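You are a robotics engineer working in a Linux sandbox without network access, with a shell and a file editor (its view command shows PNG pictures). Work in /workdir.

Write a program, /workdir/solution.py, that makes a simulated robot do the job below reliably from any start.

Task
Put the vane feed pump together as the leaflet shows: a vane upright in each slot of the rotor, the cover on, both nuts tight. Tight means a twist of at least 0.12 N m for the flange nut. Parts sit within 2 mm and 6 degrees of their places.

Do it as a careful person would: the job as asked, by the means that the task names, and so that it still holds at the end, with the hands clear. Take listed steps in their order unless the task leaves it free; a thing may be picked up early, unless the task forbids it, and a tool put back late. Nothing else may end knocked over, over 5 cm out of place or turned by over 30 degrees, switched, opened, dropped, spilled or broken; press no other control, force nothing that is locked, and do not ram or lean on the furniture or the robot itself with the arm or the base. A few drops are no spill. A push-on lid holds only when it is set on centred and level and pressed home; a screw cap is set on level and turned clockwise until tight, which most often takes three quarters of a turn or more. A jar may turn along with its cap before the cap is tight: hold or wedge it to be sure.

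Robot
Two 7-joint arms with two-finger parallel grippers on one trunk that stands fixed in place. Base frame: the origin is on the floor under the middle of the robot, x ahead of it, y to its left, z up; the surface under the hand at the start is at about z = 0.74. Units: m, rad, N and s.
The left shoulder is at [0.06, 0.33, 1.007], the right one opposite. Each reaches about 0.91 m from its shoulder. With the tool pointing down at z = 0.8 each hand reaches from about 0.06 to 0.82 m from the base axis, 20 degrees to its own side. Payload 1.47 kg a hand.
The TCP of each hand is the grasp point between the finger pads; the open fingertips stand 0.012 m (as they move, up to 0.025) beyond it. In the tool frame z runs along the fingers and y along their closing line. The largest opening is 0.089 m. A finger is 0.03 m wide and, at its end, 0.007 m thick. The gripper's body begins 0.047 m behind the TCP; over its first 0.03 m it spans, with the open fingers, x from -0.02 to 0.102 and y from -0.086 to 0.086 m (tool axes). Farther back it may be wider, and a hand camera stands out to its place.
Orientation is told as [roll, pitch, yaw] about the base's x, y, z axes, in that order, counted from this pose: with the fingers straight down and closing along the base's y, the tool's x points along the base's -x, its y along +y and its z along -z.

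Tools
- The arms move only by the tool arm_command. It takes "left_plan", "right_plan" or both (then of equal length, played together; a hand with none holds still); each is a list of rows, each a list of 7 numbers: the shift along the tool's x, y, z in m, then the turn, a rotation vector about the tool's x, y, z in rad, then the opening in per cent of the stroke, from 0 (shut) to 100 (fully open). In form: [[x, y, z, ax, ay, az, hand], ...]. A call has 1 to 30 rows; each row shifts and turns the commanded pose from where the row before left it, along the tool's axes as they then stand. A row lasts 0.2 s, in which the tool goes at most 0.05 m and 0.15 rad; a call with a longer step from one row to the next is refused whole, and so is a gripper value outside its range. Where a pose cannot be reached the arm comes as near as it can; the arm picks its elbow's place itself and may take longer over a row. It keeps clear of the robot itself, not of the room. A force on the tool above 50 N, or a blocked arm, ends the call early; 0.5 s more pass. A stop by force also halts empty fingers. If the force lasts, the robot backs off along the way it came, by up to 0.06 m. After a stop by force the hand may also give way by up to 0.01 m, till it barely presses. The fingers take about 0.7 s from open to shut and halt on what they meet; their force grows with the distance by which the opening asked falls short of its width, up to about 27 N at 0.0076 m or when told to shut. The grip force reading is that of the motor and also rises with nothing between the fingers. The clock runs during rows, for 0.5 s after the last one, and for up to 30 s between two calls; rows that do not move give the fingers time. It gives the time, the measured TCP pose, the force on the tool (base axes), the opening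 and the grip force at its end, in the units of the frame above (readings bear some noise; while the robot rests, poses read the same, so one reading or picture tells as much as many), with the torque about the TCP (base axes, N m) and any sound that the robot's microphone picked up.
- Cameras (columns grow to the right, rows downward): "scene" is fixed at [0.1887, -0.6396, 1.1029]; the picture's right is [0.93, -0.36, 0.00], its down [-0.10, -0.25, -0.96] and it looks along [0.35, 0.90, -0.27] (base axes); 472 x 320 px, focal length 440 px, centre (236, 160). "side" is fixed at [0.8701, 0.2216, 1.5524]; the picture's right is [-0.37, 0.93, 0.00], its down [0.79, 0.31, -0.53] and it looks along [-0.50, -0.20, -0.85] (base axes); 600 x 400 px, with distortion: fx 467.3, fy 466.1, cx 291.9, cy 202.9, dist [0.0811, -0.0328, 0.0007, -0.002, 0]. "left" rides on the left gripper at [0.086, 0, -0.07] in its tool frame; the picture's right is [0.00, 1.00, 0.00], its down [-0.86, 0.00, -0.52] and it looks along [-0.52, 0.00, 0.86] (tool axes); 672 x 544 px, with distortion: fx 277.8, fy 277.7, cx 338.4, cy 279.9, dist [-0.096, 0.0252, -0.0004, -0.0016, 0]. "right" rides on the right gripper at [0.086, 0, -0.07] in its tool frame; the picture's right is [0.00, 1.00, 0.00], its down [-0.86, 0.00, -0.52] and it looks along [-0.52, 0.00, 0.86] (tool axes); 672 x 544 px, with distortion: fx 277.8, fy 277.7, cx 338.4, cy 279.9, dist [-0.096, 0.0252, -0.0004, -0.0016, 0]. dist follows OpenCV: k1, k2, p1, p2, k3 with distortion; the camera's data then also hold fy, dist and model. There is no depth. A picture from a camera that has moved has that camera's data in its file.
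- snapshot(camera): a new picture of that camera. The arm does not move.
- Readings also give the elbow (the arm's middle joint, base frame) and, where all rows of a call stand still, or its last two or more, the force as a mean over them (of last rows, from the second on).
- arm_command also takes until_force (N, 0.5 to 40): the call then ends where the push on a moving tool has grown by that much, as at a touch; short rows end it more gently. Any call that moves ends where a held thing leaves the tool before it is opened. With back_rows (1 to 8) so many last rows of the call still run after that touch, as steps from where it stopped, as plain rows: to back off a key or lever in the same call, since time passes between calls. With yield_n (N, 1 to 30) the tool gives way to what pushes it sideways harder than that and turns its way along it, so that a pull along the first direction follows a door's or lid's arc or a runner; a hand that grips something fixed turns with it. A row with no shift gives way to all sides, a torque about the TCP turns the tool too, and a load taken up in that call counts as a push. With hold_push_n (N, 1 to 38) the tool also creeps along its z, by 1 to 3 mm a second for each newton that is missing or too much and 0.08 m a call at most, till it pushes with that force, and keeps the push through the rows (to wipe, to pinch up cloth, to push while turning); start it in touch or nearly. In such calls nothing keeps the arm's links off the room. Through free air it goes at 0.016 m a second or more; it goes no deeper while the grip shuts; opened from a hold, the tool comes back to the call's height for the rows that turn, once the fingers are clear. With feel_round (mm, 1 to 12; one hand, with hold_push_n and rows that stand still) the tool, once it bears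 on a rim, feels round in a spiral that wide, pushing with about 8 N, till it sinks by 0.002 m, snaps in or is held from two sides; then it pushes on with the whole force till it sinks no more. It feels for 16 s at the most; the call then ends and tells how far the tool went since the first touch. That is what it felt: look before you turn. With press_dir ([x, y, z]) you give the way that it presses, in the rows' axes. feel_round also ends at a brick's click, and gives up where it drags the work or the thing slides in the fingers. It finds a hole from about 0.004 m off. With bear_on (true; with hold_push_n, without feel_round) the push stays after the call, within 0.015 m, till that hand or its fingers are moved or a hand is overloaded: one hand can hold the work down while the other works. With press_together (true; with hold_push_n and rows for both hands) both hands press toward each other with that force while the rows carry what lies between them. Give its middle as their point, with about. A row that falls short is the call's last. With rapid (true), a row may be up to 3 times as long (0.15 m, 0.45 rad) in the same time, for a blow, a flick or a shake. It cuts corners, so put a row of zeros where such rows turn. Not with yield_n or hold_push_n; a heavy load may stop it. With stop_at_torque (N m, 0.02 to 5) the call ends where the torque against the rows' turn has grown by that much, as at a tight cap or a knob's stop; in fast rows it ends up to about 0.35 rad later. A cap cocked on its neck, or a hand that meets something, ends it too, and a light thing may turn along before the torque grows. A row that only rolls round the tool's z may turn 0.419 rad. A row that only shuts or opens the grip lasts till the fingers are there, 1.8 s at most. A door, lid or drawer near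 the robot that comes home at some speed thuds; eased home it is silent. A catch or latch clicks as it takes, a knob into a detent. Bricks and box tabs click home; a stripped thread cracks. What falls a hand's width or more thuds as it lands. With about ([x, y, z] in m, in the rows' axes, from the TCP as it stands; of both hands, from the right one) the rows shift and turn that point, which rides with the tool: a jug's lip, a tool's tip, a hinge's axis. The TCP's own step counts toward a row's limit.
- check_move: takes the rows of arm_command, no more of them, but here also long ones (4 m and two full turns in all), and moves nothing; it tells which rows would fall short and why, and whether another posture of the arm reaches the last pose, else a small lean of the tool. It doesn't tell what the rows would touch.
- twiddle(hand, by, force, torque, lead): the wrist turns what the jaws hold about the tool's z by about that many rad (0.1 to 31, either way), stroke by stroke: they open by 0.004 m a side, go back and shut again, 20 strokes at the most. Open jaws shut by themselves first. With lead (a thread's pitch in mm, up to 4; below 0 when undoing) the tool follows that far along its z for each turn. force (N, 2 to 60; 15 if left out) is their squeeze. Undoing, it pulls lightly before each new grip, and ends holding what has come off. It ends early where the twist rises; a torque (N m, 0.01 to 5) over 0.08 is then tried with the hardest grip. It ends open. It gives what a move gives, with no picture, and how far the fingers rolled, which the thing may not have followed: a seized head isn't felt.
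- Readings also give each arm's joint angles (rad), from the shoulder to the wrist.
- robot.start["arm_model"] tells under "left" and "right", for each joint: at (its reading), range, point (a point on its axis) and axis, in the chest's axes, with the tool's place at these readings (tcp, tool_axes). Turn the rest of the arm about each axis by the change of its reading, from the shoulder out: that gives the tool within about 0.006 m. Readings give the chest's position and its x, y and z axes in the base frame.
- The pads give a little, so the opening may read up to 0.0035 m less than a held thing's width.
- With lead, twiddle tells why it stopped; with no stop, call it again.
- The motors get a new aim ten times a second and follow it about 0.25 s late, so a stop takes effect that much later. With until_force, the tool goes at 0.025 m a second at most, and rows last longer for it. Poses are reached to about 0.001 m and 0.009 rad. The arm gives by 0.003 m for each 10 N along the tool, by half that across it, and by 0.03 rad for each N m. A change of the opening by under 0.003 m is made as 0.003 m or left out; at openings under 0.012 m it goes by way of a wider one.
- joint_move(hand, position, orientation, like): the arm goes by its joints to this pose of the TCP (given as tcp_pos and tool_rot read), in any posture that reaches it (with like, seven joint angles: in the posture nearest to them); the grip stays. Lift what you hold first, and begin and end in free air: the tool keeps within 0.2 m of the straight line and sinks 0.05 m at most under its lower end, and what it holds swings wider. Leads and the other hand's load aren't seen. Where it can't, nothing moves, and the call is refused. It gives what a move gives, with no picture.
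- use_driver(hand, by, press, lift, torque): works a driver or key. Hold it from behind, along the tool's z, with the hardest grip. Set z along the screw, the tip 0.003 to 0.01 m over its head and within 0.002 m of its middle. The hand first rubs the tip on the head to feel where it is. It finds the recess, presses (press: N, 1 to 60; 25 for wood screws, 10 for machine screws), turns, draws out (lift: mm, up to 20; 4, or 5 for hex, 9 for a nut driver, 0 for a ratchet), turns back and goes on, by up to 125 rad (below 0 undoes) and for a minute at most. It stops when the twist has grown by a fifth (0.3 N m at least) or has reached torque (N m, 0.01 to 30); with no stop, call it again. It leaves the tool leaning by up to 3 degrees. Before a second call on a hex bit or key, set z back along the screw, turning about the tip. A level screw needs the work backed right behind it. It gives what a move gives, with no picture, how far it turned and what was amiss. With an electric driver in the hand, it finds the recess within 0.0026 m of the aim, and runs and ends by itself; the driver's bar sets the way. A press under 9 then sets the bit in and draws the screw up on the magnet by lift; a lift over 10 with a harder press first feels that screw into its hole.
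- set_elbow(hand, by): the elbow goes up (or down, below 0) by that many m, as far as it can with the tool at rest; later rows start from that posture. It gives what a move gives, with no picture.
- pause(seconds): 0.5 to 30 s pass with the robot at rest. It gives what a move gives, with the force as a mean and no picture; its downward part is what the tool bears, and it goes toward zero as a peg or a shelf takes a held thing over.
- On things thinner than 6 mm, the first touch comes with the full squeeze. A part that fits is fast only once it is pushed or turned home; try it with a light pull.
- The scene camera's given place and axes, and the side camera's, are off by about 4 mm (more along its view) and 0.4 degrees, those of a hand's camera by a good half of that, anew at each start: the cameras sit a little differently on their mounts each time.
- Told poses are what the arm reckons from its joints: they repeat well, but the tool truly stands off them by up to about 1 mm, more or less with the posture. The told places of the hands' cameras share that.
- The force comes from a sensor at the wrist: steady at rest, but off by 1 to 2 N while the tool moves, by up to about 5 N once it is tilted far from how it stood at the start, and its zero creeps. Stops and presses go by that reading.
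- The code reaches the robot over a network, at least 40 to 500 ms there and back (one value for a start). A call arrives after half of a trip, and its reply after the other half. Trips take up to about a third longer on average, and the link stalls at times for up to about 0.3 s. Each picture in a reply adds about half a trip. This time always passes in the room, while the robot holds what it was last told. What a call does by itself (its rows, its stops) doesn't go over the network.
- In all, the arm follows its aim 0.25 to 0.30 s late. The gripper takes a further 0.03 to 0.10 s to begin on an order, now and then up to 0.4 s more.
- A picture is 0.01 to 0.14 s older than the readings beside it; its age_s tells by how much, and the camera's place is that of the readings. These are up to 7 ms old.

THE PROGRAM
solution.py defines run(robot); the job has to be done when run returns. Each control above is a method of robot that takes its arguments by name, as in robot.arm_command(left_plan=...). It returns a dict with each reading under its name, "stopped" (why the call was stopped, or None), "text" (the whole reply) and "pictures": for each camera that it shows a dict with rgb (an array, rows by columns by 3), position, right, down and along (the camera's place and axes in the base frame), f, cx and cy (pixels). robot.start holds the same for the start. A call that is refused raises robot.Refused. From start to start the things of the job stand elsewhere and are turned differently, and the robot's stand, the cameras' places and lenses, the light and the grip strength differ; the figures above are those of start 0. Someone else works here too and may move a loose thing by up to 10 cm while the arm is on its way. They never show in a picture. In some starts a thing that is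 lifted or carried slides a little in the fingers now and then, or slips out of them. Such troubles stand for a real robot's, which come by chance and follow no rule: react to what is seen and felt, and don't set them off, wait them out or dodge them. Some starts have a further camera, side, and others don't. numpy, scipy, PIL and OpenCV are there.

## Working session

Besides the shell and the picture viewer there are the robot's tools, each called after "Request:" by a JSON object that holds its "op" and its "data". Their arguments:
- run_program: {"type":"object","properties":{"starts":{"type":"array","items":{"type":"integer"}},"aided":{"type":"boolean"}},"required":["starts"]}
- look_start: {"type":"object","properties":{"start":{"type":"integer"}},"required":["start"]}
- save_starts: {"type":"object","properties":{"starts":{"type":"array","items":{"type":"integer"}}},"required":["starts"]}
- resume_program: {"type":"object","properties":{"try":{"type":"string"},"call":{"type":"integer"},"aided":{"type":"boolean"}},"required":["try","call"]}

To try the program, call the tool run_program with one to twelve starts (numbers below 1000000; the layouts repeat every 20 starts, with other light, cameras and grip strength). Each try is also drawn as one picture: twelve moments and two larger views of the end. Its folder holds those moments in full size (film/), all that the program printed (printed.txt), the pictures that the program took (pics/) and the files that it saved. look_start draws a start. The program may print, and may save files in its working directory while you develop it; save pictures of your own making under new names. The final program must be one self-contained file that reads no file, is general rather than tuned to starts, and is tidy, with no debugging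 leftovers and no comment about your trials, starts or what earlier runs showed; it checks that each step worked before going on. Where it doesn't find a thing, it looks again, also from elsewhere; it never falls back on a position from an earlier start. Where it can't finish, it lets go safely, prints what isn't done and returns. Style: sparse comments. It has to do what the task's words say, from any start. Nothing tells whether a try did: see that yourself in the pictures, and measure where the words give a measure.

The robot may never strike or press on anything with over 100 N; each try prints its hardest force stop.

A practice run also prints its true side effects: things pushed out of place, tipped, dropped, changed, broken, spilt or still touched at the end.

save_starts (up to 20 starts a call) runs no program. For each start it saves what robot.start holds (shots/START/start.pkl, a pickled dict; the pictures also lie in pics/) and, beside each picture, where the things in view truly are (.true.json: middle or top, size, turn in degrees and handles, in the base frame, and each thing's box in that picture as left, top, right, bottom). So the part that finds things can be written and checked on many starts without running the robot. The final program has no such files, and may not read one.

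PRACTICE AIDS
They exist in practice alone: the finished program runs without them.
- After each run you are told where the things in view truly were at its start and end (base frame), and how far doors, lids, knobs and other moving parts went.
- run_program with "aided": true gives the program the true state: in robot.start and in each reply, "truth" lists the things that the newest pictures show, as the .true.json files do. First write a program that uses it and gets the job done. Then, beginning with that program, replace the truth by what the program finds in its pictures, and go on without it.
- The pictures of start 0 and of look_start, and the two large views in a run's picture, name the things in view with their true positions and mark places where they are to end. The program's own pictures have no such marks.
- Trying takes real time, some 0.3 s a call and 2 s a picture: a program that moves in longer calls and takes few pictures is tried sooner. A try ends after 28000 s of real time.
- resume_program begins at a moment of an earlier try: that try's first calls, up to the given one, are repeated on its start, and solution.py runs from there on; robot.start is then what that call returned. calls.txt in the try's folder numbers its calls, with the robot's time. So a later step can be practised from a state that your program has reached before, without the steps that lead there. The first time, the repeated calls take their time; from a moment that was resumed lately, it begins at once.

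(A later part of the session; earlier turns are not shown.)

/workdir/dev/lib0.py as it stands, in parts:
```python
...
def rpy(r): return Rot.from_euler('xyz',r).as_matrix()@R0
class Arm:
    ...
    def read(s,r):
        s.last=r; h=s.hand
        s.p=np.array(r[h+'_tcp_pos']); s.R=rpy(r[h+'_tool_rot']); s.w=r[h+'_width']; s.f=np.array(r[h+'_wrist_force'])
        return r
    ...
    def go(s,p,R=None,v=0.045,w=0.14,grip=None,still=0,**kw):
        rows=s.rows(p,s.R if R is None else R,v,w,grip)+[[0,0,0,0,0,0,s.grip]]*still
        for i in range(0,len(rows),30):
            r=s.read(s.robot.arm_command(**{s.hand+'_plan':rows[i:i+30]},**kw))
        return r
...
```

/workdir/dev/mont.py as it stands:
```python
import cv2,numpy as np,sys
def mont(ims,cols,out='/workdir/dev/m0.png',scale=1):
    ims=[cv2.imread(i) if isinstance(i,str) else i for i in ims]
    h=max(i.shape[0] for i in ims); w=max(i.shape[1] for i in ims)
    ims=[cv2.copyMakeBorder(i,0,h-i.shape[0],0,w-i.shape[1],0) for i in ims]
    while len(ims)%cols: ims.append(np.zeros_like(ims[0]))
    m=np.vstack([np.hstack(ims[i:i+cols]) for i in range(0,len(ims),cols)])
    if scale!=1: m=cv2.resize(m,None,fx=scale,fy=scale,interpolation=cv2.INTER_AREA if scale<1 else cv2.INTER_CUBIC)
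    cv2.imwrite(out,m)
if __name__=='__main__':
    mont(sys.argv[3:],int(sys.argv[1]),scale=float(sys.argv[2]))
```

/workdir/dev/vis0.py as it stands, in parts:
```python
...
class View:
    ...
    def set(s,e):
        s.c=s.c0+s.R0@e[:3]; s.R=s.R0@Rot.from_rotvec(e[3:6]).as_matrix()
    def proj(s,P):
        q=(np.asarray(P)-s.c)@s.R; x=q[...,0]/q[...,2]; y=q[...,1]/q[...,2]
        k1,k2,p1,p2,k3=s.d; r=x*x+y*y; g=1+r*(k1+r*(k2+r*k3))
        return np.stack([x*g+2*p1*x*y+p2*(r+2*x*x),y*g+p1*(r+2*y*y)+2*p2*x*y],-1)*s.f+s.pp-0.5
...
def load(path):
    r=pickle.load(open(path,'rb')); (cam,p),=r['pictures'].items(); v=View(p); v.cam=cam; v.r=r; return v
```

View /workdir/dev/m0.png

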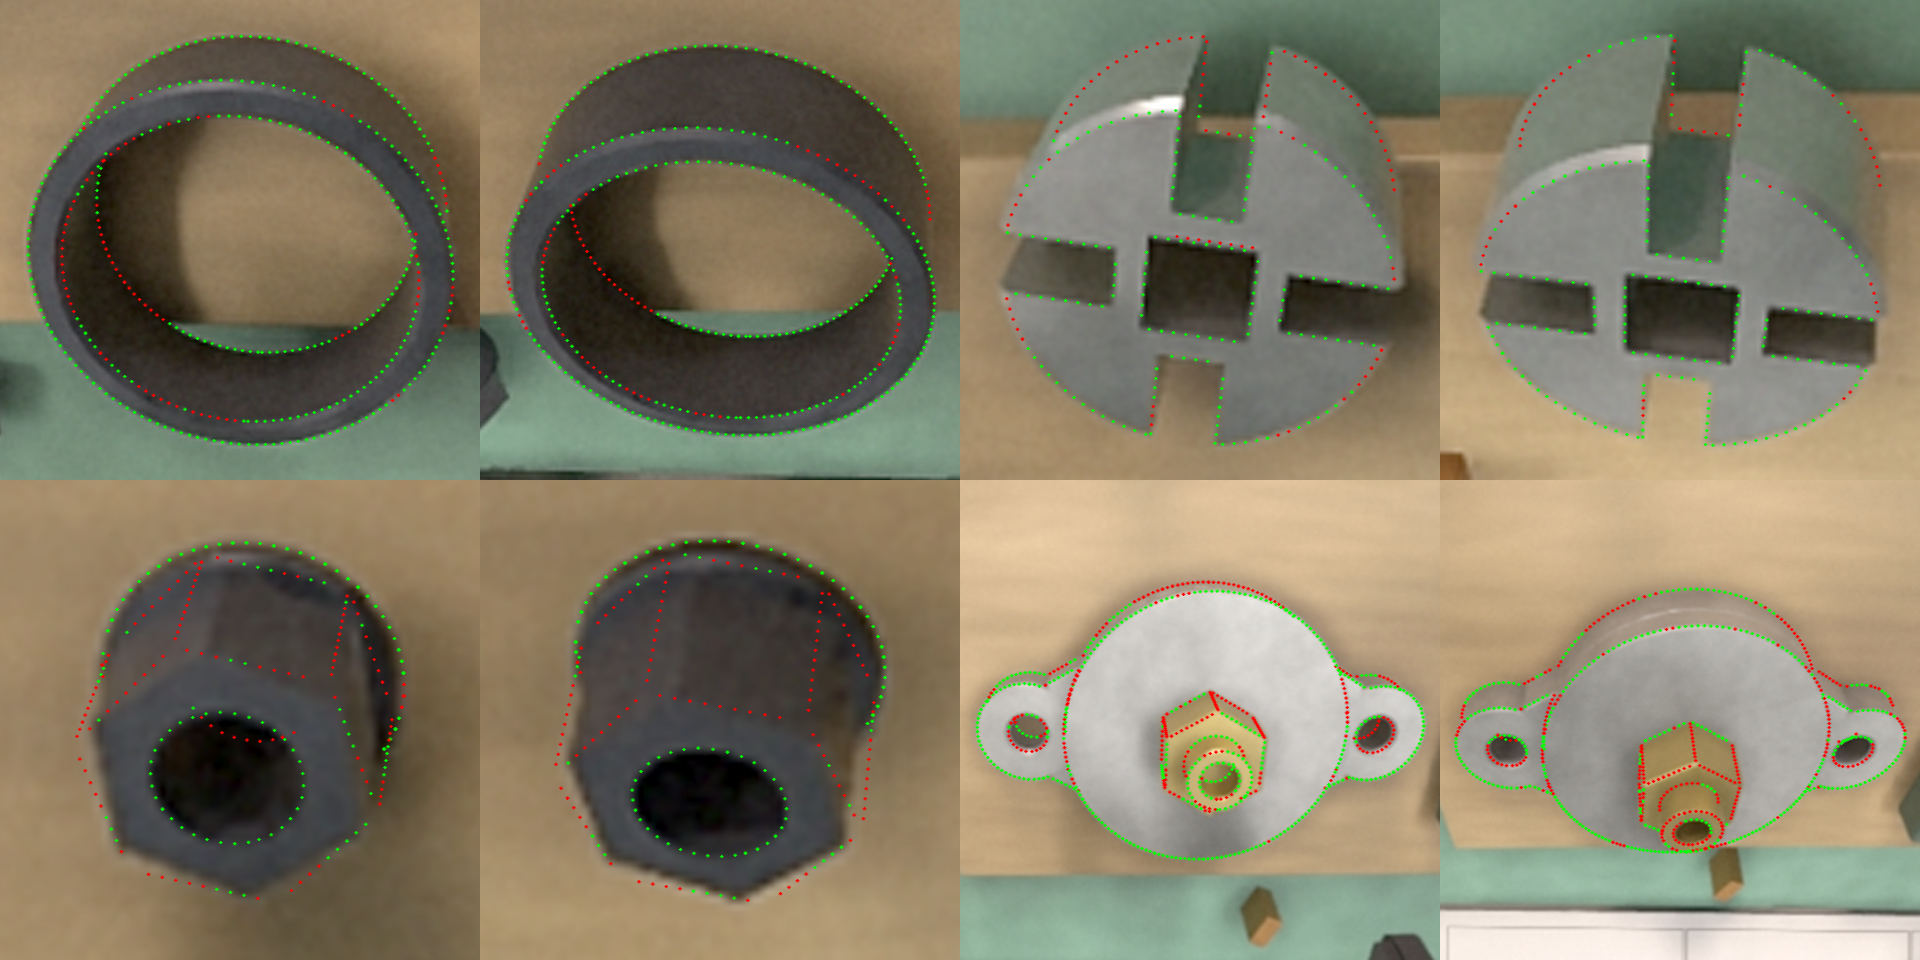

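```bash
cd /workdir; cat dev/lib0.py > solution.py; cat >> solution.py <<'E'
np.set_printoptions(precision=2,suppress=True,linewidth=200)
def run(robot):
    R=Arm(robot,'right')
    def show(tag,p0): print(tag,(R.p-p0)*1000,np.array(R.last['right_tool_rot'])*1000,R.last['right_wrist_force'],R.last['stopped'])
    p0=np.array([0.44,0.02,0.85])
    R.go(p0,rpy([0,0,-0.3])); show('arrive',p0)
    for k in range(2): R.read(robot.pause(seconds=0.5)); show('pause',p0)
    for k in range(4): R.go(p0,rpy([0,0,-0.3])); show('again',p0)
    for ax in (0,1,2):
        for sg in (1,-1):
            for k in range(6):
                row=[0]*6+[100]; row[ax]=sg*0.0002
                R.read(robot.arm_command(right_plan=[row])); show(f'step {ax} {sg}',p0)
    rng=np.random.default_rng(0)
    for j in range(3):
        p1=p0+rng.normal(size=3)*0.02
        R.go(p1,rpy([0,0,-0.3*j])); show('arrive',p1)
        for k in range(4):
            d=R.R.T@(p1-R.p); R.read(robot.arm_command(right_plan=[[*map(float,d),0,0,0,100]])); show('  fix',p1)
    for g in (100,60,40,25,7):
        R.go([0.44,0.0,0.785],rpy([0,0,0]),grip=g,still=4); 
        r=R.go([0.44,0.0,0.758],v=0.002,until_force=2)
        r=R.read(robot.pause(seconds=0.5))
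        print(g,R.w,R.p,r['right_wrist_force'],'tip',(R.p[2]-0.752+0.0003*R.f[2])*1000, 'model',12+np.sqrt(55**2-(R.w*500-8.9)**2)-42.04)
    r=R.go([0.44,0.0,0.79],v=0.002)
    r=R.go([0.44,0.0,0.758],v=0.002,until_force=2); print(r['text']); print(list(r))
    R.go([0.44,0.0,0.85])
    print(robot.check_move(right_plan=[[0,0,-0.1,0,0,0,7],[-0.6,0,0,0,0,0,7]]))
E
```

```text
(no output)
```

Request:
{"op": "run_program", "data": {"starts": [0]}}

```text
start 0: the program ran to its end; ended at 84 s after 77 calls; force stops 0; side effects: none; picture: runs/004_start0/film.png
truly, at the start (base frame, m): liner ring middle [0.601, 0.211, 0.761], turned -92.0 degrees; slotted rotor middle [0.405, 0.177, 0.761], turned 170.0 degrees; bronze vane middle [0.453, 0.137, 0.761], turned 174.0 degrees; bronze vane middle [0.638, -0.04, 0.749], turned 155.0 degrees; bronze vane middle [0.629, 0.09, 0.749], turned 136.0 degrees; bronze vane middle [0.47, -0.088, 0.761], turned -66.0 degrees; feed pump cover middle [0.57, -0.065, 0.77], turned -90.0 degrees; flange nut middle [0.64, 0.155, 0.748], turned 91.0 degrees; flange nut middle [0.473, 0.233, 0.758], turned 35.0 degrees; brown carton left wall middle [0.51, -0.245, 0.748], turned to 2.0 degrees (shut 90.0, open 0.0); brown carton left bottom flap middle [0.425, -0.245, 0.748], turned to 0.0 degrees (shut 90.0, open 0.0); feed pump housing middle [0.545, 0.075, 0.795], turned -90.0 degrees; brown carton left top flap middle [0.595, -0.245, 0.748], turned to 0.0 degrees (shut 90.0, open 0.0); brown carton middle [0.51, -0.275, 0.742], turned -90.0 degrees; short job board middle [0.51, 0.075, 0.746], turned -90.0 degrees; brown carton front bottom flap middle [0.421, -0.275, 0.742], turned to 0.0 degrees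 (shut 90.0, open 0.0)
truly, at the end (base frame, m): liner ring middle [0.601, 0.211, 0.761], turned -92.0 degrees; slotted rotor middle [0.405, 0.177, 0.761], turned 170.0 degrees; bronze vane middle [0.453, 0.137, 0.761], turned 174.0 degrees; bronze vane middle [0.638, -0.04, 0.749], turned 155.0 degrees; bronze vane middle [0.629, 0.09, 0.749], turned 136.0 degrees; bronze vane middle [0.47, -0.088, 0.761], turned -66.0 degrees; feed pump cover middle [0.57, -0.065, 0.77], turned -90.0 degrees; flange nut middle [0.64, 0.155, 0.748], turned 91.0 degrees; flange nut middle [0.473, 0.233, 0.758], turned 35.0 degrees; short job board middle [0.51, 0.075, 0.746], turned -90.0 degrees; feed pump housing middle [0.545, 0.075, 0.795], turned -90.0 degrees; brown carton left bottom flap middle [0.425, -0.245, 0.748], turned to 0.0 degrees (shut 90.0, open 0.0); brown carton left wall middle [0.51, -0.245, 0.748], turned to 2.0 degrees (shut 90.0, open 0.0); brown carton front bottom flap middle [0.421, -0.275, 0.742], turned to 0.0 degrees (shut 90.0, open 0.0); brown carton middle [0.51, -0.275, 0.742], turned -90.0 degrees; brown carton left top flap middle [0.595, -0.245, 0.748], turned to 0.0 degrees (shut 90.0, open 0.0)
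truly, parts that move: brown carton left wall turns from 90 (shut) to 0 (open) degrees: 2 at the start, 2 to 2 on the way, 2 at the end; brown carton left bottom flap turns from 90 (shut) to 0 (open) degrees: 0 at the start, 0 to 0 on the way, 0 at the end; brown carton left top flap turns from 90 (shut) to 0 (open) degrees: 0 at the start, 0 to 0 on the way, 0 at the end; brown carton front bottom flap turns from 90 (shut) to 0 (open) degrees: 0 at the start, 0 to 0 on the way, 0 at the end
8  0.46 -0.33] [  -3.    3. -602.] [0.0, -0.4, 0.3] None
  fix [-0.18  0.06 -0.43] [  -2.    3. -601.] [0.0, -0.4, 0.4] None
  fix [-0.18 -0.04  0.47] [  -2.    3. -601.] [-0.1, -0.2, 0.4] None
  fix [-0.28 -0.24  0.07] [  -2.    3. -601.] [-0.1, -0.2, 0.4] None
  fix [-0.28 -0.14  0.17] [  -2.    3. -601.] [-0.1, -0.2, 0.4] None
100 0.0888 [0.44 0.   0.76] [0.0, -0.3, 0.5] tip 12.25 model 11.968927622589938
60 0.0529 [0.44 0.   0.77] [-0.3, -0.2, 0.2] tip 22.16000000000001 model 22.084826138798768
40 0.0361 [ 0.44 -0.    0.78] [-0.1, -0.1, 0.1] tip 24.429999999999975 model 24.193545891818665
25 0.0221 [ 0.44 -0.    0.78] [-0.5, -0.2, 0.4] tip 25.02000000000003 model 24.917961206725998
7 0.006 [ 0.44 -0.    0.78] [0.1, -0.2, -0.1] tip 24.770000000000046 model 24.64262978314047
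clock: 83.2
left_tcp_pos: [0.4248, 0.2552, 1.1126]
left_tool_rot: [0.0, 0.0, 0.002]
left_wrist_force: [0.1, -0.1, 0.1]
left_moment: [0.01, 0.02, -0.01]
left_width: 0.0888
left_finger_force: 0.1
left_joint angles: [0.981, -0.438, -0.592, 1.962, -0.239, 1.552, -2.702]
left_elbow: [0.0371, 0.417, 1.291]
right_tcp_pos: [0.4401, 0.0004, 0.7767]
right_tool_rot: [0.0, -0.001, 0.0]
right_wrist_force: [-0.3, -0.3, 0.7]
right_moment: [0.02, -0.03, 0.0]
right_width: 0.006
right_finger_force: 0.5
right_joint angles: [0.48, 0.417, 0.239, 2.108, -0.166, 0.634, -2.309]
right_elbow: [0.2011, -0.2431, 1.2541]
right joints allow a turn about the tool's z of: [6.109, -1.222]
chest position: [-0.0, -0.0001, 1.0069]
chest axes: [[1.0, 0.0, 0.0], [0.0, 1.0, 0.0], [0.0, 0.0, 1.0]]
stopped in row 9 (right hand): the force on the tool changed by as much as was asked; the commanded pose now lies on the row's line, as far along as the tool got
['stopped', 'text', 'clock', 'left_tcp_pos', 'left_tool_rot', 'left_wrist_force', 'left_moment', 'left_width', 'left_finger_force', 'left_joint angles', 'left_elbow', 'right_tcp_pos', 'right_tool_rot', 'right_wrist_force', 'right_moment', 'right_width', 'right_finger_force', 'right_joint angles', 'right_elbow', "right joints allow a turn about the tool's z of", 'chest position', 'chest axes', 'stopped in row 9 (right hand)', 'pictures']
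{'stopped': None, 'text': 'right hand would fall short: row 2 (row 2: the arm is stretched; short by 0.367 m and 0.0 rad; no clear posture reaches the last pose from here)', 'right hand would fall short': 'row 2 (row 2: the arm is stretched; short by 0.367 m and 0.0 rad; no clear posture reaches the last pose from here)', 'pictures': {}}
```

```bash
cd /workdir; head -62 runs/004_start0/printed.txt
```

```text
arrive [-0.3 -0.5  0.3] [   2.    2. -302.] [-0.1, 0.3, 0.5] None
pause [-0.4 -0.9  0.2] [   3.    4. -302.] [-0.2, -0.1, 0.4] None
pause [-0.3 -0.9  0.2] [   3.    4. -302.] [-0.2, -0.2, 0.4] None
again [-0.1  0.3  0.3] [  -7.   -5. -302.] [-0.1, -0.2, 0.5] None
again [-0.1  0.2  0.4] [   3.    2. -302.] [0.2, 0.0, 0.3] None
again [ 0.2  0.  -0.9] [   3.    2. -293.] [0.1, 0.2, 0.5] None
again [-0.1  0.4  0.2] [  -6.   -7. -302.] [0.0, -0.2, 0.2] None
step 0 1 [-0.2  0.4  0.1] [  -7.   -5. -302.] [-0.1, -0.2, 0.3] None
step 0 1 [-0.2  0.4  0.1] [  -7.   -5. -302.] [0.0, -0.2, 0.2] None
step 0 1 [-0.2  0.4  0.1] [  -7.   -5. -302.] [0.0, -0.2, 0.1] None
step 0 1 [-0.2  0.4  0.1] [  -7.   -5. -302.] [-0.1, -0.2, 0.2] None
step 0 1 [-1.2  0.6  0.1] [  -7.   -5. -300.] [0.0, -0.1, 0.1] None
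step 0 1 [-0.9  0.3  0.1] [  -7.   -5. -302.] [0.1, -0.1, 0.1] None
step 0 -1 [-0.9  0.3  0.1] [  -7.   -5. -302.] [0.0, -0.1, 0.1] None
step 0 -1 [-0.9  0.3  0.1] [  -7.   -5. -302.] [0.0, -0.1, 0.2] None
step 0 -1 [-0.9  0.3  0.1] [  -7.   -5. -302.] [0.0, -0.1, 0.2] None
step 0 -1 [-0.9  0.3  0.1] [  -7.   -5. -302.] [-0.1, -0.1, 0.1] None
step 0 -1 [ 0.2 -0.2 -0.1] [  -7.   -5. -302.] [-0.1, -0.2, 0.1] None
step 0 -1 [ 0.1 -0.1  0. ] [  -7.   -5. -302.] [-0.1, -0.1, 0.1] None
step 1 1 [ 0.2 -0.1  0. ] [  -7.   -5. -302.] [-0.1, -0.2, 0.0] None
step 1 1 [ 0.2 -0.1  0. ] [  -7.   -5. -302.] [-0.1, -0.2, 0.0] None
step 1 1 [ 0.2 -0.1  0. ] [  -7.   -5. -302.] [-0.1, -0.3, 0.1] None
step 1 1 [ 0.3  1.2 -0.2] [  -7.   -5. -300.] [-0.2, -0.3, 0.1] None
step 1 1 [0.4 1.1 0. ] [  -7.   -5. -302.] [-0.3, -0.3, 0.1] None
step 1 1 [0.4 1.1 0. ] [  -7.   -5. -302.] [-0.2, -0.3, 0.1] None
step 1 -1 [0.4 1.1 0. ] [  -7.   -5. -302.] [-0.3, -0.3, 0.0] None
step 1 -1 [0.4 1.1 0. ] [  -7.   -5. -302.] [-0.2, -0.4, 0.1] None
step 1 -1 [0.4 1.1 0. ] [  -7.   -5. -302.] [-0.3, -0.4, 0.0] None
step 1 -1 [0.1 0.1 0.3] [  -5.   -5. -302.] [-0.4, 0.0, 0.2] None
step 1 -1 [0.  0.2 0.1] [  -7.   -5. -302.] [-0.4, 0.0, 0.2] None
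step 1 -1 [0.  0.2 0.2] [  -7.   -5. -302.] [-0.4, -0.1, 0.1] None
step 2 1 [0.  0.2 0.2] [  -7.   -5. -302.] [-0.4, 0.0, 0.1] None
step 2 1 [0.  0.2 0.2] [  -7.   -5. -302.] [-0.4, -0.1, 0.1] None
step 2 1 [0.  0.2 0.2] [  -7.   -5. -302.] [-0.5, 0.1, 0.2] None
step 2 1 [ 0.   0.2 -1.1] [  -7.   -5. -302.] [-0.4, -0.2, 0.0] None
step 2 1 [ 0.   0.2 -0.9] [  -7.   -5. -302.] [-0.4, -0.2, 0.0] None
step 2 1 [ 0.   0.2 -0.9] [  -7.   -5. -302.] [-0.4, -0.2, -0.1] None
step 2 -1 [ 0.   0.2 -0.9] [  -7.   -5. -302.] [-0.4, -0.2, 0.0] None
step 2 -1 [ 0.   0.2 -0.9] [  -7.   -5. -302.] [-0.4, -0.2, 0.0] None
step 2 -1 [ 0.   0.2 -0.9] [  -7.   -5. -302.] [-0.3, -0.2, -0.1] None
step 2 -1 [0.2 0.2 0.2] [  -5.   -5. -302.] [-0.1, -0.2, -0.1] None
step 2 -1 [0.2 0.1 0.1] [  -7.   -5. -302.] [-0.2, -0.2, -0.1] None
step 2 -1 [0.2 0.1 0.1] [  -7.   -5. -302.] [-0.2, -0.2, -0.2] None
arrive [ 0.29 -0.26  0.59] [ 0. -1. -2.] [-0.2, -0.2, 0.1] None
  fix [-0.71 -0.06 -0.71] [ 0. -1. -3.] [-0.3, -0.1, 0.2] None
  fix [ 0.69 -0.06  0.19] [ 0. -1. -3.] [-0.2, -0.4, 0.3] None
  fix [-0.41  0.34 -0.11] [ 0. -1. -3.] [-0.5, -0.5, 0.5] None
  fix [ 0.39 -0.26 -0.11] [ 0. -1. -3.] [-0.2, 0.0, 0.3] None
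arrive [-0.3   0.11 -0.23] [   2.    2. -300.] [-0.1, -0.1, 0.3] None
  fix [0.5  0.21 0.07] [   2.    2. -297.] [-0.1, 0.0, 0.1] None
  fix [-0.9  -0.19  0.27] [   2.    0. -297.] [-0.2, -0.1, 0.4] None
  fix [0.4  0.11 0.07] [   2.    2. -297.] [-0.3, -0.3, 0.2] None
  fix [0.4  0.11 0.17] [   2.    2. -297.] [-0.3, -0.3, 0.2] None
arrive [-0.08  0.46 -0.33] [  -3.    3. -602.] [0.0, -0.4, 0.3] None
  fix [-0.18  0.06 -0.43] [  -2.    3. -601.] [0.0, -0.4, 0.4] None
  fix [-0.18 -0.04  0.47] [  -2.    3. -601.] [-0.1, -0.2, 0.4] None
  fix [-0.28 -0.24  0.07] [  -2.    3. -601.] [-0.1, -0.2, 0.4] None
  fix [-0.28 -0.14  0.17] [  -2.    3. -601.] [-0.1, -0.2, 0.4] None
100 0.0888 [0.44 0.   0.76] [0.0, -0.3, 0.5] tip 12.25 model 11.968927622589938
60 0.0529 [0.44 0.   0.77] [-0.3, -0.2, 0.2] tip 22.16000000000001 model 22.084826138798768
40 0.0361 [ 0.44 -0.    0.78] [-0.1, -0.1, 0.1] tip 24.429999999999975 model 24.193545891818665
25 0.0221 [ 0.44 -0.    0.78] [-0.5, -0.2, 0.4] tip 25.02000000000003 model 24.917961206725998
```

```bash
cd /workdir; cat dev/lib0.py > solution.py; cat >> solution.py <<'E'
np.set_printoptions(precision=1,suppress=True,linewidth=200)
def run(robot):
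    R=Arm(robot,'right')
    cmd=[R.p.copy(),R.R.copy()]
    def send(rows,**kw):
        for r in rows:
            cmd[0]=cmd[0]+cmd[1]@np.array(r[:3]); cmd[1]=cmd[1]@Rot.from_rotvec(r[3:6]).as_matrix()
        R.read(robot.arm_command(right_plan=[[*map(float,r),50] for r in rows],**kw))
    def to(p,Q,n):
        out=[];Rk=cmd[1].copy(); d=np.array(p)-cmd[0]; rv=Rot.from_matrix(Rk.T@Q).as_rotvec()
        for k in range(n):
            out.append([*(Rk.T@d/n),*(rv/n)]); Rk=Rk@Rot.from_rotvec(rv/n).as_matrix()
        return out
    def err(): return np.r_[(R.p-cmd[0])*1000,Rot.from_matrix(R.R@cmd[1].T).as_rotvec()*1000]
    def show(tag):
        a=err(); R.read(robot.pause(seconds=0.5)); print(tag,a,err())
    send(to([0.44,0.02,0.87],rpy([0,0,-0.3]),6)); show('arrive')
    rng=np.random.default_rng(0)
    for s,a in ((1.2,0),(1.2,0),(1.5,0),(2.1,0),(2.1,0),(3,0),(3,0),(5,0),(5,0),(10,0),(10,0),(20,0),(20,0),(0,.011),(0,.011),(0,.02),(0,.02),(0,.03),(0,.03),(0,.06),(0,.06),(3,.03),(3,.03),(3,.03),(6,.06),(6,.06)):
        d=rng.normal(size=3); d/=np.linalg.norm(d); e=rng.normal(size=3)*[0.2,0.2,1]; e/=np.linalg.norm(e)
        send([[*(d*s/1000),*(e*a)]]); show(f'{s} {a}')
    for k in range(4):
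        send([[0,0,0.0003,0,0,0]]*11); show('slow z')
    for k in range(4):
        send([[0,0,-0.003,0,0,0.03],[0,0,0.003,0,0,-0.03],[0]*6,[0]*6]); show('wiggle')
        send([[0.0003,0.0002,0,0.002,0,0]])
E
```

```text
(no output)
```

Request:
{"op": "run_program", "data": {"starts": [0]}}

```text
start 0: the program ran to its end; ended at 84 s after 74 calls; force stops 0; side effects: none; picture: runs/005_start0/film.png
truly, at the start (base frame, m): liner ring middle [0.601, 0.211, 0.761], turned -92.0 degrees; slotted rotor middle [0.405, 0.177, 0.761], turned 170.0 degrees; bronze vane middle [0.453, 0.137, 0.761], turned 174.0 degrees; bronze vane middle [0.638, -0.04, 0.749], turned 155.0 degrees; bronze vane middle [0.629, 0.09, 0.749], turned 136.0 degrees; bronze vane middle [0.47, -0.088, 0.761], turned -66.0 degrees; feed pump cover middle [0.57, -0.065, 0.77], turned -90.0 degrees; flange nut middle [0.64, 0.155, 0.748], turned 91.0 degrees; flange nut middle [0.473, 0.233, 0.758], turned 35.0 degrees; brown carton left wall middle [0.51, -0.245, 0.748], turned to 2.0 degrees (shut 90.0, open 0.0); brown carton left bottom flap middle [0.425, -0.245, 0.748], turned to 0.0 degrees (shut 90.0, open 0.0); feed pump housing middle [0.545, 0.075, 0.795], turned -90.0 degrees; brown carton left top flap middle [0.595, -0.245, 0.748], turned to 0.0 degrees (shut 90.0, open 0.0); brown carton middle [0.51, -0.275, 0.742], turned -90.0 degrees; short job board middle [0.51, 0.075, 0.746], turned -90.0 degrees; brown carton front bottom flap middle [0.421, -0.275, 0.742], turned to 0.0 degrees (shut 90.0, open 0.0)
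truly, at the end (base frame, m): liner ring middle [0.601, 0.211, 0.761], turned -92.0 degrees; slotted rotor middle [0.405, 0.177, 0.761], turned 170.0 degrees; bronze vane middle [0.453, 0.137, 0.761], turned 174.0 degrees; bronze vane middle [0.638, -0.04, 0.749], turned 155.0 degrees; bronze vane middle [0.629, 0.09, 0.749], turned 136.0 degrees; bronze vane middle [0.47, -0.088, 0.761], turned -66.0 degrees; feed pump cover middle [0.57, -0.065, 0.77], turned -90.0 degrees; flange nut middle [0.64, 0.155, 0.748], turned 91.0 degrees; flange nut middle [0.473, 0.233, 0.758], turned 35.0 degrees; short job board middle [0.51, 0.075, 0.746], turned -90.0 degrees; feed pump housing middle [0.545, 0.075, 0.795], turned -90.0 degrees; brown carton left bottom flap middle [0.425, -0.245, 0.748], turned to 0.0 degrees (shut 90.0, open 0.0); brown carton left wall middle [0.51, -0.245, 0.748], turned to 2.0 degrees (shut 90.0, open 0.0); brown carton front bottom flap middle [0.421, -0.275, 0.742], turned to 0.0 degrees (shut 90.0, open 0.0); feed pump leaflet middle [0.77, 0.047, 0.873], turned -92.0 degrees; brown carton middle [0.51, -0.275, 0.742], turned -90.0 degrees
truly, parts that move: brown carton left wall turns from 90 (shut) to 0 (open) degrees: 2 at the start, 2 to 2 on the way, 2 at the end; brown carton left bottom flap turns from 90 (shut) to 0 (open) degrees: 0 at the start, 0 to 0 on the way, 0 at the end; brown carton left top flap turns from 90 (shut) to 0 (open) degrees: 0 at the start, 0 to 0 on the way, 0 at the end; brown carton front bottom flap turns from 90 (shut) to 0 (open) degrees: 0 at the start, 0 to 0 on the way, 0 at the end
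arrive [-0.6 -0.  -0.6 -2.5 -1.3 -2. ] [-0.7 -0.1  0.1  1.9 -0.6 -0. ]
1.2 0 [-0.3  0.2  0.2  0.   0.  -0. ] [-0.3  0.2  0.3  0.   0.  -0. ]
1.2 0 [-0.7 -0.4 -0.4  1.9 -0.6 -0. ] [-0.6 -0.5 -0.4  0.   0.  -0. ]
1.5 0 [-0.5 -0.3  0.2  1.9 -0.6 -0. ] [-0.2 -0.5 -0.1  0.   0.  -0. ]
2.1 0 [-0.3 -0.2 -0.3  0.   0.  -0. ] [-0.2 -0.4 -0.3  0.   0.  -0. ]
2.1 0 [-0.7 -0.  -0.6  0.   0.  -0. ] [-0.5 -0.1 -0.7  0.   0.  -0. ]
3 0 [-0.1 -0.5  0.   0.   0.  -0. ] [-0.3 -0.4  0.   0.   0.  -0. ]
3 0 [ 0.2  0.  -0.1  1.9 -0.6 -0. ] [-0.3 -0.1 -0.3  0.   0.  -0. ]
5 0 [-0.3 -0.1 -0.4  0.   0.  -0. ] [-0.1 -0.3 -0.3  0.   0.  -0. ]
5 0 [ 0.1  0.2 -0.6  0.   0.  -0. ] [ 0.3  0.  -0.6  0.   0.  -0. ]
10 0 [-0.5 -0.7 -0.8  0.   0.  -0. ] [ 0.  -0.1 -0.2  0.   0.  -0. ]
10 0 [-0.3 -0.3 -0.3  0.   0.  -0. ] [-0.5 -0.1 -0.1  0.   0.  -0. ]
20 0 [-0.1 -0.2  0.2 -0.6 -1.9 -2. ] [-0.5  0.1  0.3  0.   0.  -0. ]
20 0 [-0.5  0.2 -0.2  0.   0.  -0. ] [-0.3  0.1 -0.2  0.   0.  -0. ]
0 0.011 [-0.3  0.1 -0.2 -1.   1.1 -2.9] [-0.3  0.1 -0.2 -1.   1.1 -2.9]
0 0.011 [-0.3  0.1 -0.2  0.9  1.5 -0.1] [-0.3  0.1 -0.2  0.9  1.5 -0.1]
0 0.02 [-0.3  0.1 -0.2 -2.1  1.5  2.7] [-0.3  0.1 -0.2 -2.1  1.5  2.7]
0 0.02 [-0.2 -0.1 -0.1  1.6 -1.9  3.8] [-0.4 -0.1 -0.2  0.6 -1.6  3.8]
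0 0.03 [-0.4 -0.2 -0.2  0.6  4.7  1.1] [-0.4 -0.1 -0.2  0.6  4.7  1.1]
0 0.03 [ 0.  -0.3 -0.1  4.   1.9 -2.1] [-0.1 -0.2 -0.3  1.7  1.7 -0.2]
0 0.06 [-0.1 -0.  -0.3  0.6  0.8 -0.3] [-0.3  0.1 -0.2  0.6  0.8 -2.3]
0 0.06 [-0.5 -0.1 -0.4 -2.7 -2.  -2.5] [-0.5 -0.  -0.2 -2.7 -2.  -2.5]
3 0.03 [ 0.   0.2 -0.1  0.8  2.9  0.3] [-0.1  0.2 -0.2  0.8  2.9  0.3]
3 0.03 [-0.7 -0.5 -0.6 -5.4 -3.2  2.7] [-0.7 -0.5 -0.6 -5.4 -3.2  2.7]
3 0.03 [-0.2 -0.5  0.   0.7 -0.2  1.3] [-0.5 -0.5 -0.1  0.7 -0.2  1.3]
6 0.06 [-0.3 -0.5 -0.1  0.6 -1.6 -2.1] [-0.4 -0.3 -0.2  0.6 -1.6 -2.1]
6 0.06 [-0.2 -0.4  0.1 -3.7  2.2  0. ] [-0.2 -0.3 -0.  -3.7  2.2 -2. ]
slow z [-0.2  0.5 -0.  -3.7  2.2 -2. ] [-0.2  0.4 -0.  -3.7  2.2 -2. ]
slow z [-0.3  0.2 -0.  -3.7  2.2 -2. ] [-0.3  0.3  0.1 -3.7  2.2 -2. ]
slow z [-0.5  0.4  0.1 -3.7  2.2 -2. ] [-0.5  0.5  0.2 -3.7  2.2 -2. ]
slow z [-0.7  0.1  0.4 -3.7  2.2 -2. ] [-0.7  0.2  0.5 -3.7  2.2 -2. ]
wiggle [-0.8 -0.   0.5 -3.7  2.2  1. ] [-0.8  0.1  0.5 -3.7  2.2  1. ]
wiggle [-0.6  0.3  0.1 -2.   1.3  1. ] [-0.6  0.3  0.1 -2.   1.3  1. ]
wiggle [-0.6 -0.   0.  -0.2  0.4  1. ] [-0.5  0.1  0.1 -0.2  0.4  1. ]
wiggle [-0.6 -0.4  0.1  2.1  0.3 -1.9] [-0.5 -0.4  0.2  2.1  0.3 -1.9]
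```

```bash
cd /workdir; cat runs/005_start0/printed.txt
```

```text
arrive [-0.6 -0.  -0.6 -2.5 -1.3 -2. ] [-0.7 -0.1  0.1  1.9 -0.6 -0. ]
1.2 0 [-0.3  0.2  0.2  0.   0.  -0. ] [-0.3  0.2  0.3  0.   0.  -0. ]
1.2 0 [-0.7 -0.4 -0.4  1.9 -0.6 -0. ] [-0.6 -0.5 -0.4  0.   0.  -0. ]
1.5 0 [-0.5 -0.3  0.2  1.9 -0.6 -0. ] [-0.2 -0.5 -0.1  0.   0.  -0. ]
2.1 0 [-0.3 -0.2 -0.3  0.   0.  -0. ] [-0.2 -0.4 -0.3  0.   0.  -0. ]
2.1 0 [-0.7 -0.  -0.6  0.   0.  -0. ] [-0.5 -0.1 -0.7  0.   0.  -0. ]
3 0 [-0.1 -0.5  0.   0.   0.  -0. ] [-0.3 -0.4  0.   0.   0.  -0. ]
3 0 [ 0.2  0.  -0.1  1.9 -0.6 -0. ] [-0.3 -0.1 -0.3  0.   0.  -0. ]
5 0 [-0.3 -0.1 -0.4  0.   0.  -0. ] [-0.1 -0.3 -0.3  0.   0.  -0. ]
5 0 [ 0.1  0.2 -0.6  0.   0.  -0. ] [ 0.3  0.  -0.6  0.   0.  -0. ]
10 0 [-0.5 -0.7 -0.8  0.   0.  -0. ] [ 0.  -0.1 -0.2  0.   0.  -0. ]
10 0 [-0.3 -0.3 -0.3  0.   0.  -0. ] [-0.5 -0.1 -0.1  0.   0.  -0. ]
20 0 [-0.1 -0.2  0.2 -0.6 -1.9 -2. ] [-0.5  0.1  0.3  0.   0.  -0. ]
20 0 [-0.5  0.2 -0.2  0.   0.  -0. ] [-0.3  0.1 -0.2  0.   0.  -0. ]
0 0.011 [-0.3  0.1 -0.2 -1.   1.1 -2.9] [-0.3  0.1 -0.2 -1.   1.1 -2.9]
0 0.011 [-0.3  0.1 -0.2  0.9  1.5 -0.1] [-0.3  0.1 -0.2  0.9  1.5 -0.1]
0 0.02 [-0.3  0.1 -0.2 -2.1  1.5  2.7] [-0.3  0.1 -0.2 -2.1  1.5  2.7]
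0 0.02 [-0.2 -0.1 -0.1  1.6 -1.9  3.8] [-0.4 -0.1 -0.2  0.6 -1.6  3.8]
0 0.03 [-0.4 -0.2 -0.2  0.6  4.7  1.1] [-0.4 -0.1 -0.2  0.6  4.7  1.1]
0 0.03 [ 0.  -0.3 -0.1  4.   1.9 -2.1] [-0.1 -0.2 -0.3  1.7  1.7 -0.2]
0 0.06 [-0.1 -0.  -0.3  0.6  0.8 -0.3] [-0.3  0.1 -0.2  0.6  0.8 -2.3]
0 0.06 [-0.5 -0.1 -0.4 -2.7 -2.  -2.5] [-0.5 -0.  -0.2 -2.7 -2.  -2.5]
3 0.03 [ 0.   0.2 -0.1  0.8  2.9  0.3] [-0.1  0.2 -0.2  0.8  2.9  0.3]
3 0.03 [-0.7 -0.5 -0.6 -5.4 -3.2  2.7] [-0.7 -0.5 -0.6 -5.4 -3.2  2.7]
3 0.03 [-0.2 -0.5  0.   0.7 -0.2  1.3] [-0.5 -0.5 -0.1  0.7 -0.2  1.3]
6 0.06 [-0.3 -0.5 -0.1  0.6 -1.6 -2.1] [-0.4 -0.3 -0.2  0.6 -1.6 -2.1]
6 0.06 [-0.2 -0.4  0.1 -3.7  2.2  0. ] [-0.2 -0.3 -0.  -3.7  2.2 -2. ]
slow z [-0.2  0.5 -0.  -3.7  2.2 -2. ] [-0.2  0.4 -0.  -3.7  2.2 -2. ]
slow z [-0.3  0.2 -0.  -3.7  2.2 -2. ] [-0.3  0.3  0.1 -3.7  2.2 -2. ]
slow z [-0.5  0.4  0.1 -3.7  2.2 -2. ] [-0.5  0.5  0.2 -3.7  2.2 -2. ]
slow z [-0.7  0.1  0.4 -3.7  2.2 -2. ] [-0.7  0.2  0.5 -3.7  2.2 -2. ]
wiggle [-0.8 -0.   0.5 -3.7  2.2  1. ] [-0.8  0.1  0.5 -3.7  2.2  1. ]
wiggle [-0.6  0.3  0.1 -2.   1.3  1. ] [-0.6  0.3  0.1 -2.   1.3  1. ]
wiggle [-0.6 -0.   0.  -0.2  0.4  1. ] [-0.5  0.1  0.1 -0.2  0.4  1. ]
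wiggle [-0.6 -0.4  0.1  2.1  0.3 -1.9] [-0.5 -0.4  0.2  2.1  0.3 -1.9]
```

```bash
cd /workdir/dev; cat > fing.py <<'E'
from meas import *
hp=pickle.load(open('hpar2.pkl','rb'))
def rect_(v,r,plane,val,lim,res=0.25):
    p=np.array(r['right_tcp_pos']); R=rpy(r['right_tool_rot'])
    a=np.arange(lim[0],lim[1],res); z=np.arange(lim[2],lim[3],res)
    A,Z=np.meshgrid(a,z); Q=np.stack([np.full_like(A,val),A,Z] if plane=='x' else [A,np.full_like(A,val),Z],-1)/1000
    uv=v.proj(Q@R.T+p).astype(np.float32); im=cv2.remap(v.rgb,uv[...,0],uv[...,1],cv2.INTER_CUBIC)[...,::-1]
    im=(255*(im/255.)**0.55).astype('uint8').copy()
    for k in np.flatnonzero(abs(a%10)<1e-6): im[::(2 if a[k]==0 else 6),k]=(0,0,255)
    for k in np.flatnonzero(abs(z%10)<1e-6): im[k,::(2 if z[k]==0 else 6)]=(0,0,255)
    return im
ims=[]
for n,pl,val,lim in (('fb15','x',15,(-80,80,-110,40)),('fb60','x',15,(-80,80,-110,40)),('fa10','y',8,(-60,110,-110,40))):
    v=load(f'../runs/003_start0/{n}.pkl'); v.set(np.array([hp['l'+str(k)] for k in range(6)])/1000)
    ims.append(rect_(v,pickle.load(open(f'../runs/003_start0/{n}.r','rb')),pl,val,lim))
for n,c in (('fc100',(200,400)),('fc60',(255,375)),('fc15',(336,375))):
    im=cv2.imread(f'../runs/003_start0/{n}.png')[c[1]-85:c[1]+65,c[0]-85:c[0]+85]
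    ims.append((255*(cv2.resize(im,None,fx=4,fy=4,interpolation=cv2.INTER_CUBIC)/255.)**0.55).astype('uint8'))
mont(ims,3,scale=0.9)
E
python3 fing.py
```

```text
(no output)
```

View /workdir/dev/m0.png

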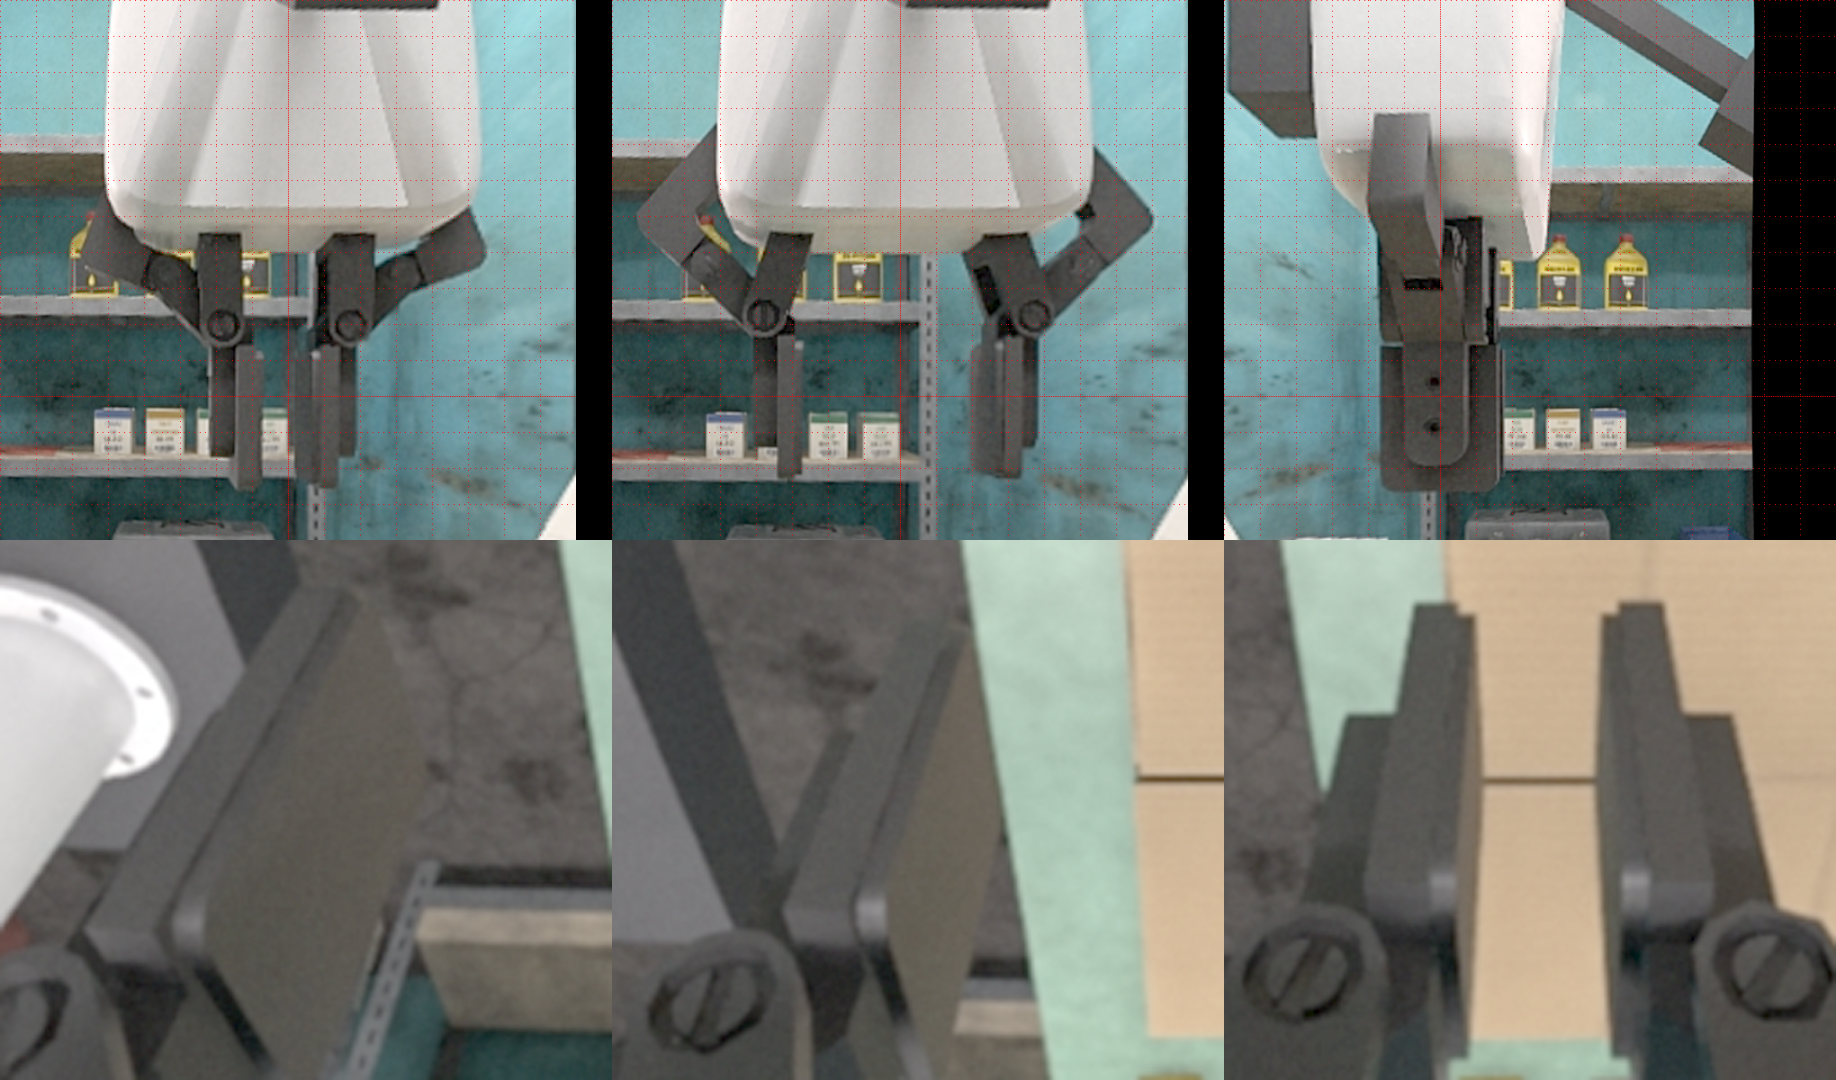

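```bash
cd /workdir/dev; python3 -c "
from vis0 import *
np.set_printoptions(precision=1,suppress=True,linewidth=200)
for i in range(0,20,2):
    s=pickle.load(open(f'../shots/{i}/start.pkl','rb'))
    out=[]
    for h in ('left','right'):
        v=View(s['pictures'][h]); R=rpy(s[h+'_tool_rot']); p=np.array(s[h+'_tcp_pos'])
        N=Rot.from_rotvec([0,-0.5425,0]).as_matrix()@np.array([[0,-1,0],[1,0,0],[0,0,1.]])
        out+=[R.T@(v.c-p)*1000,Rot.from_matrix(N.T@R.T@v.R).as_rotvec()*1000]
    print(i,*out,v.f,v.pp,v.d*100,v.rgb.shape)
import glob
for n in ('fb100','fb15','fb0'):
    r=pickle.load(open(f'../runs/003_start0/{n}.r','rb'))
    for h,m in (('left',n),('right',n.replace('b','c'))):
        v=load(f'../runs/003_start0/{m}.pkl');R=rpy(r[h+'_tool_rot']); p=np.array(r[h+'_tcp_pos'])
        print(h,R.T@(v.c-p)*1000,Rot.from_matrix(N.T@R.T@v.R).as_rotvec()*1000)
"
```

```text
0 [ 85.1  -1.2 -69.3] [-0.5 -0.7  0.3] [ 85.7  -0.1 -70.2] [ 0.1 -0.9 -0.8] [277.8 277.7] [338.4 279.9] [-9.6  2.5 -0.  -0.2  0. ] (544, 672, 3)
2 [ 86.3  -0.8 -69.2] [-0.  -1.5 -1.6] [ 85.5  -0.2 -70. ] [-1.3 -3.1 -1. ] [277.8 277.7] [338.4 279.9] [-9.6  2.5 -0.  -0.2  0. ] (544, 672, 3)
4 [ 84.5  -0.2 -69.4] [-2.1 -0.1 -1. ] [ 85.7   0.  -69.8] [-3.1  0.9 -0.3] [277.8 277.7] [338.4 279.9] [-9.6  2.5 -0.  -0.2  0. ] (544, 672, 3)
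6 [ 85.1  -0.6 -69. ] [-1.1  0.3  0.8] [ 85.3  -0.4 -70.1] [-1.3  1.2  0.3] [277.8 277.7] [338.4 279.9] [-9.6  2.5 -0.  -0.2  0. ] (544, 672, 3)
8 [ 86.2  -0.7 -69.5] [-2.4 -0.5  0.7] [ 86.    0.1 -70. ] [-2.6  0.6 -1.1] [277.8 277.7] [338.4 279.9] [-9.6  2.5 -0.  -0.2  0. ] (544, 672, 3)
10 [ 85.   -0.1 -69.5] [-0.4  0.7 -0.5] [ 85.4   0.  -69.9] [-0.4  0.6 -0.2] [277.8 277.7] [338.4 279.9] [-9.6  2.5 -0.  -0.2  0. ] (544, 672, 3)
12 [ 86.4  -0.2 -69.7] [ 0.5  0.3 -0.6] [ 85.9   0.  -70. ] [-0.6  1.6 -1.5] [277.8 277.7] [338.4 279.9] [-9.6  2.5 -0.  -0.2  0. ] (544, 672, 3)
14 [ 85.7   1.3 -69.3] [-1.4  0.5  0.6] [ 85.6   0.4 -69.9] [-1.4 -0.1  0.7] [277.8 277.7] [338.4 279.9] [-9.6  2.5 -0.  -0.2  0. ] (544, 672, 3)
16 [ 86.4   0.  -69.7] [-0.  -0.1 -0.2] [ 85.7   0.1 -70. ] [-1.6 -0.3 -1.2] [277.8 277.7] [338.4 279.9] [-9.6  2.5 -0.  -0.2  0. ] (544, 672, 3)
18 [ 86.3  -0.9 -69.4] [-1.5  0.7 -0. ] [ 85.6  -0.  -69.8] [-2.3  1.   0.6] [277.8 277.7] [338.4 279.9] [-9.6  2.5 -0.  -0.2  0. ] (544, 672, 3)
left [ 85.6   1.2 -69.5] [-0.2  0.2 -0.1]
right [ 85.7  -0.2 -69.8] [-1.9 -0.7 -0.8]
left [ 85.6   1.2 -69.5] [-0.2  0.2 -0.1]
right [ 85.5   0.2 -70. ] [-1.7 -0.2 -0.9]
left [ 85.6   1.2 -69.5] [-0.2  0.2 -0.1]
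right [ 85.6   0.  -69.8] [-1.8 -0.1 -0.8]
```

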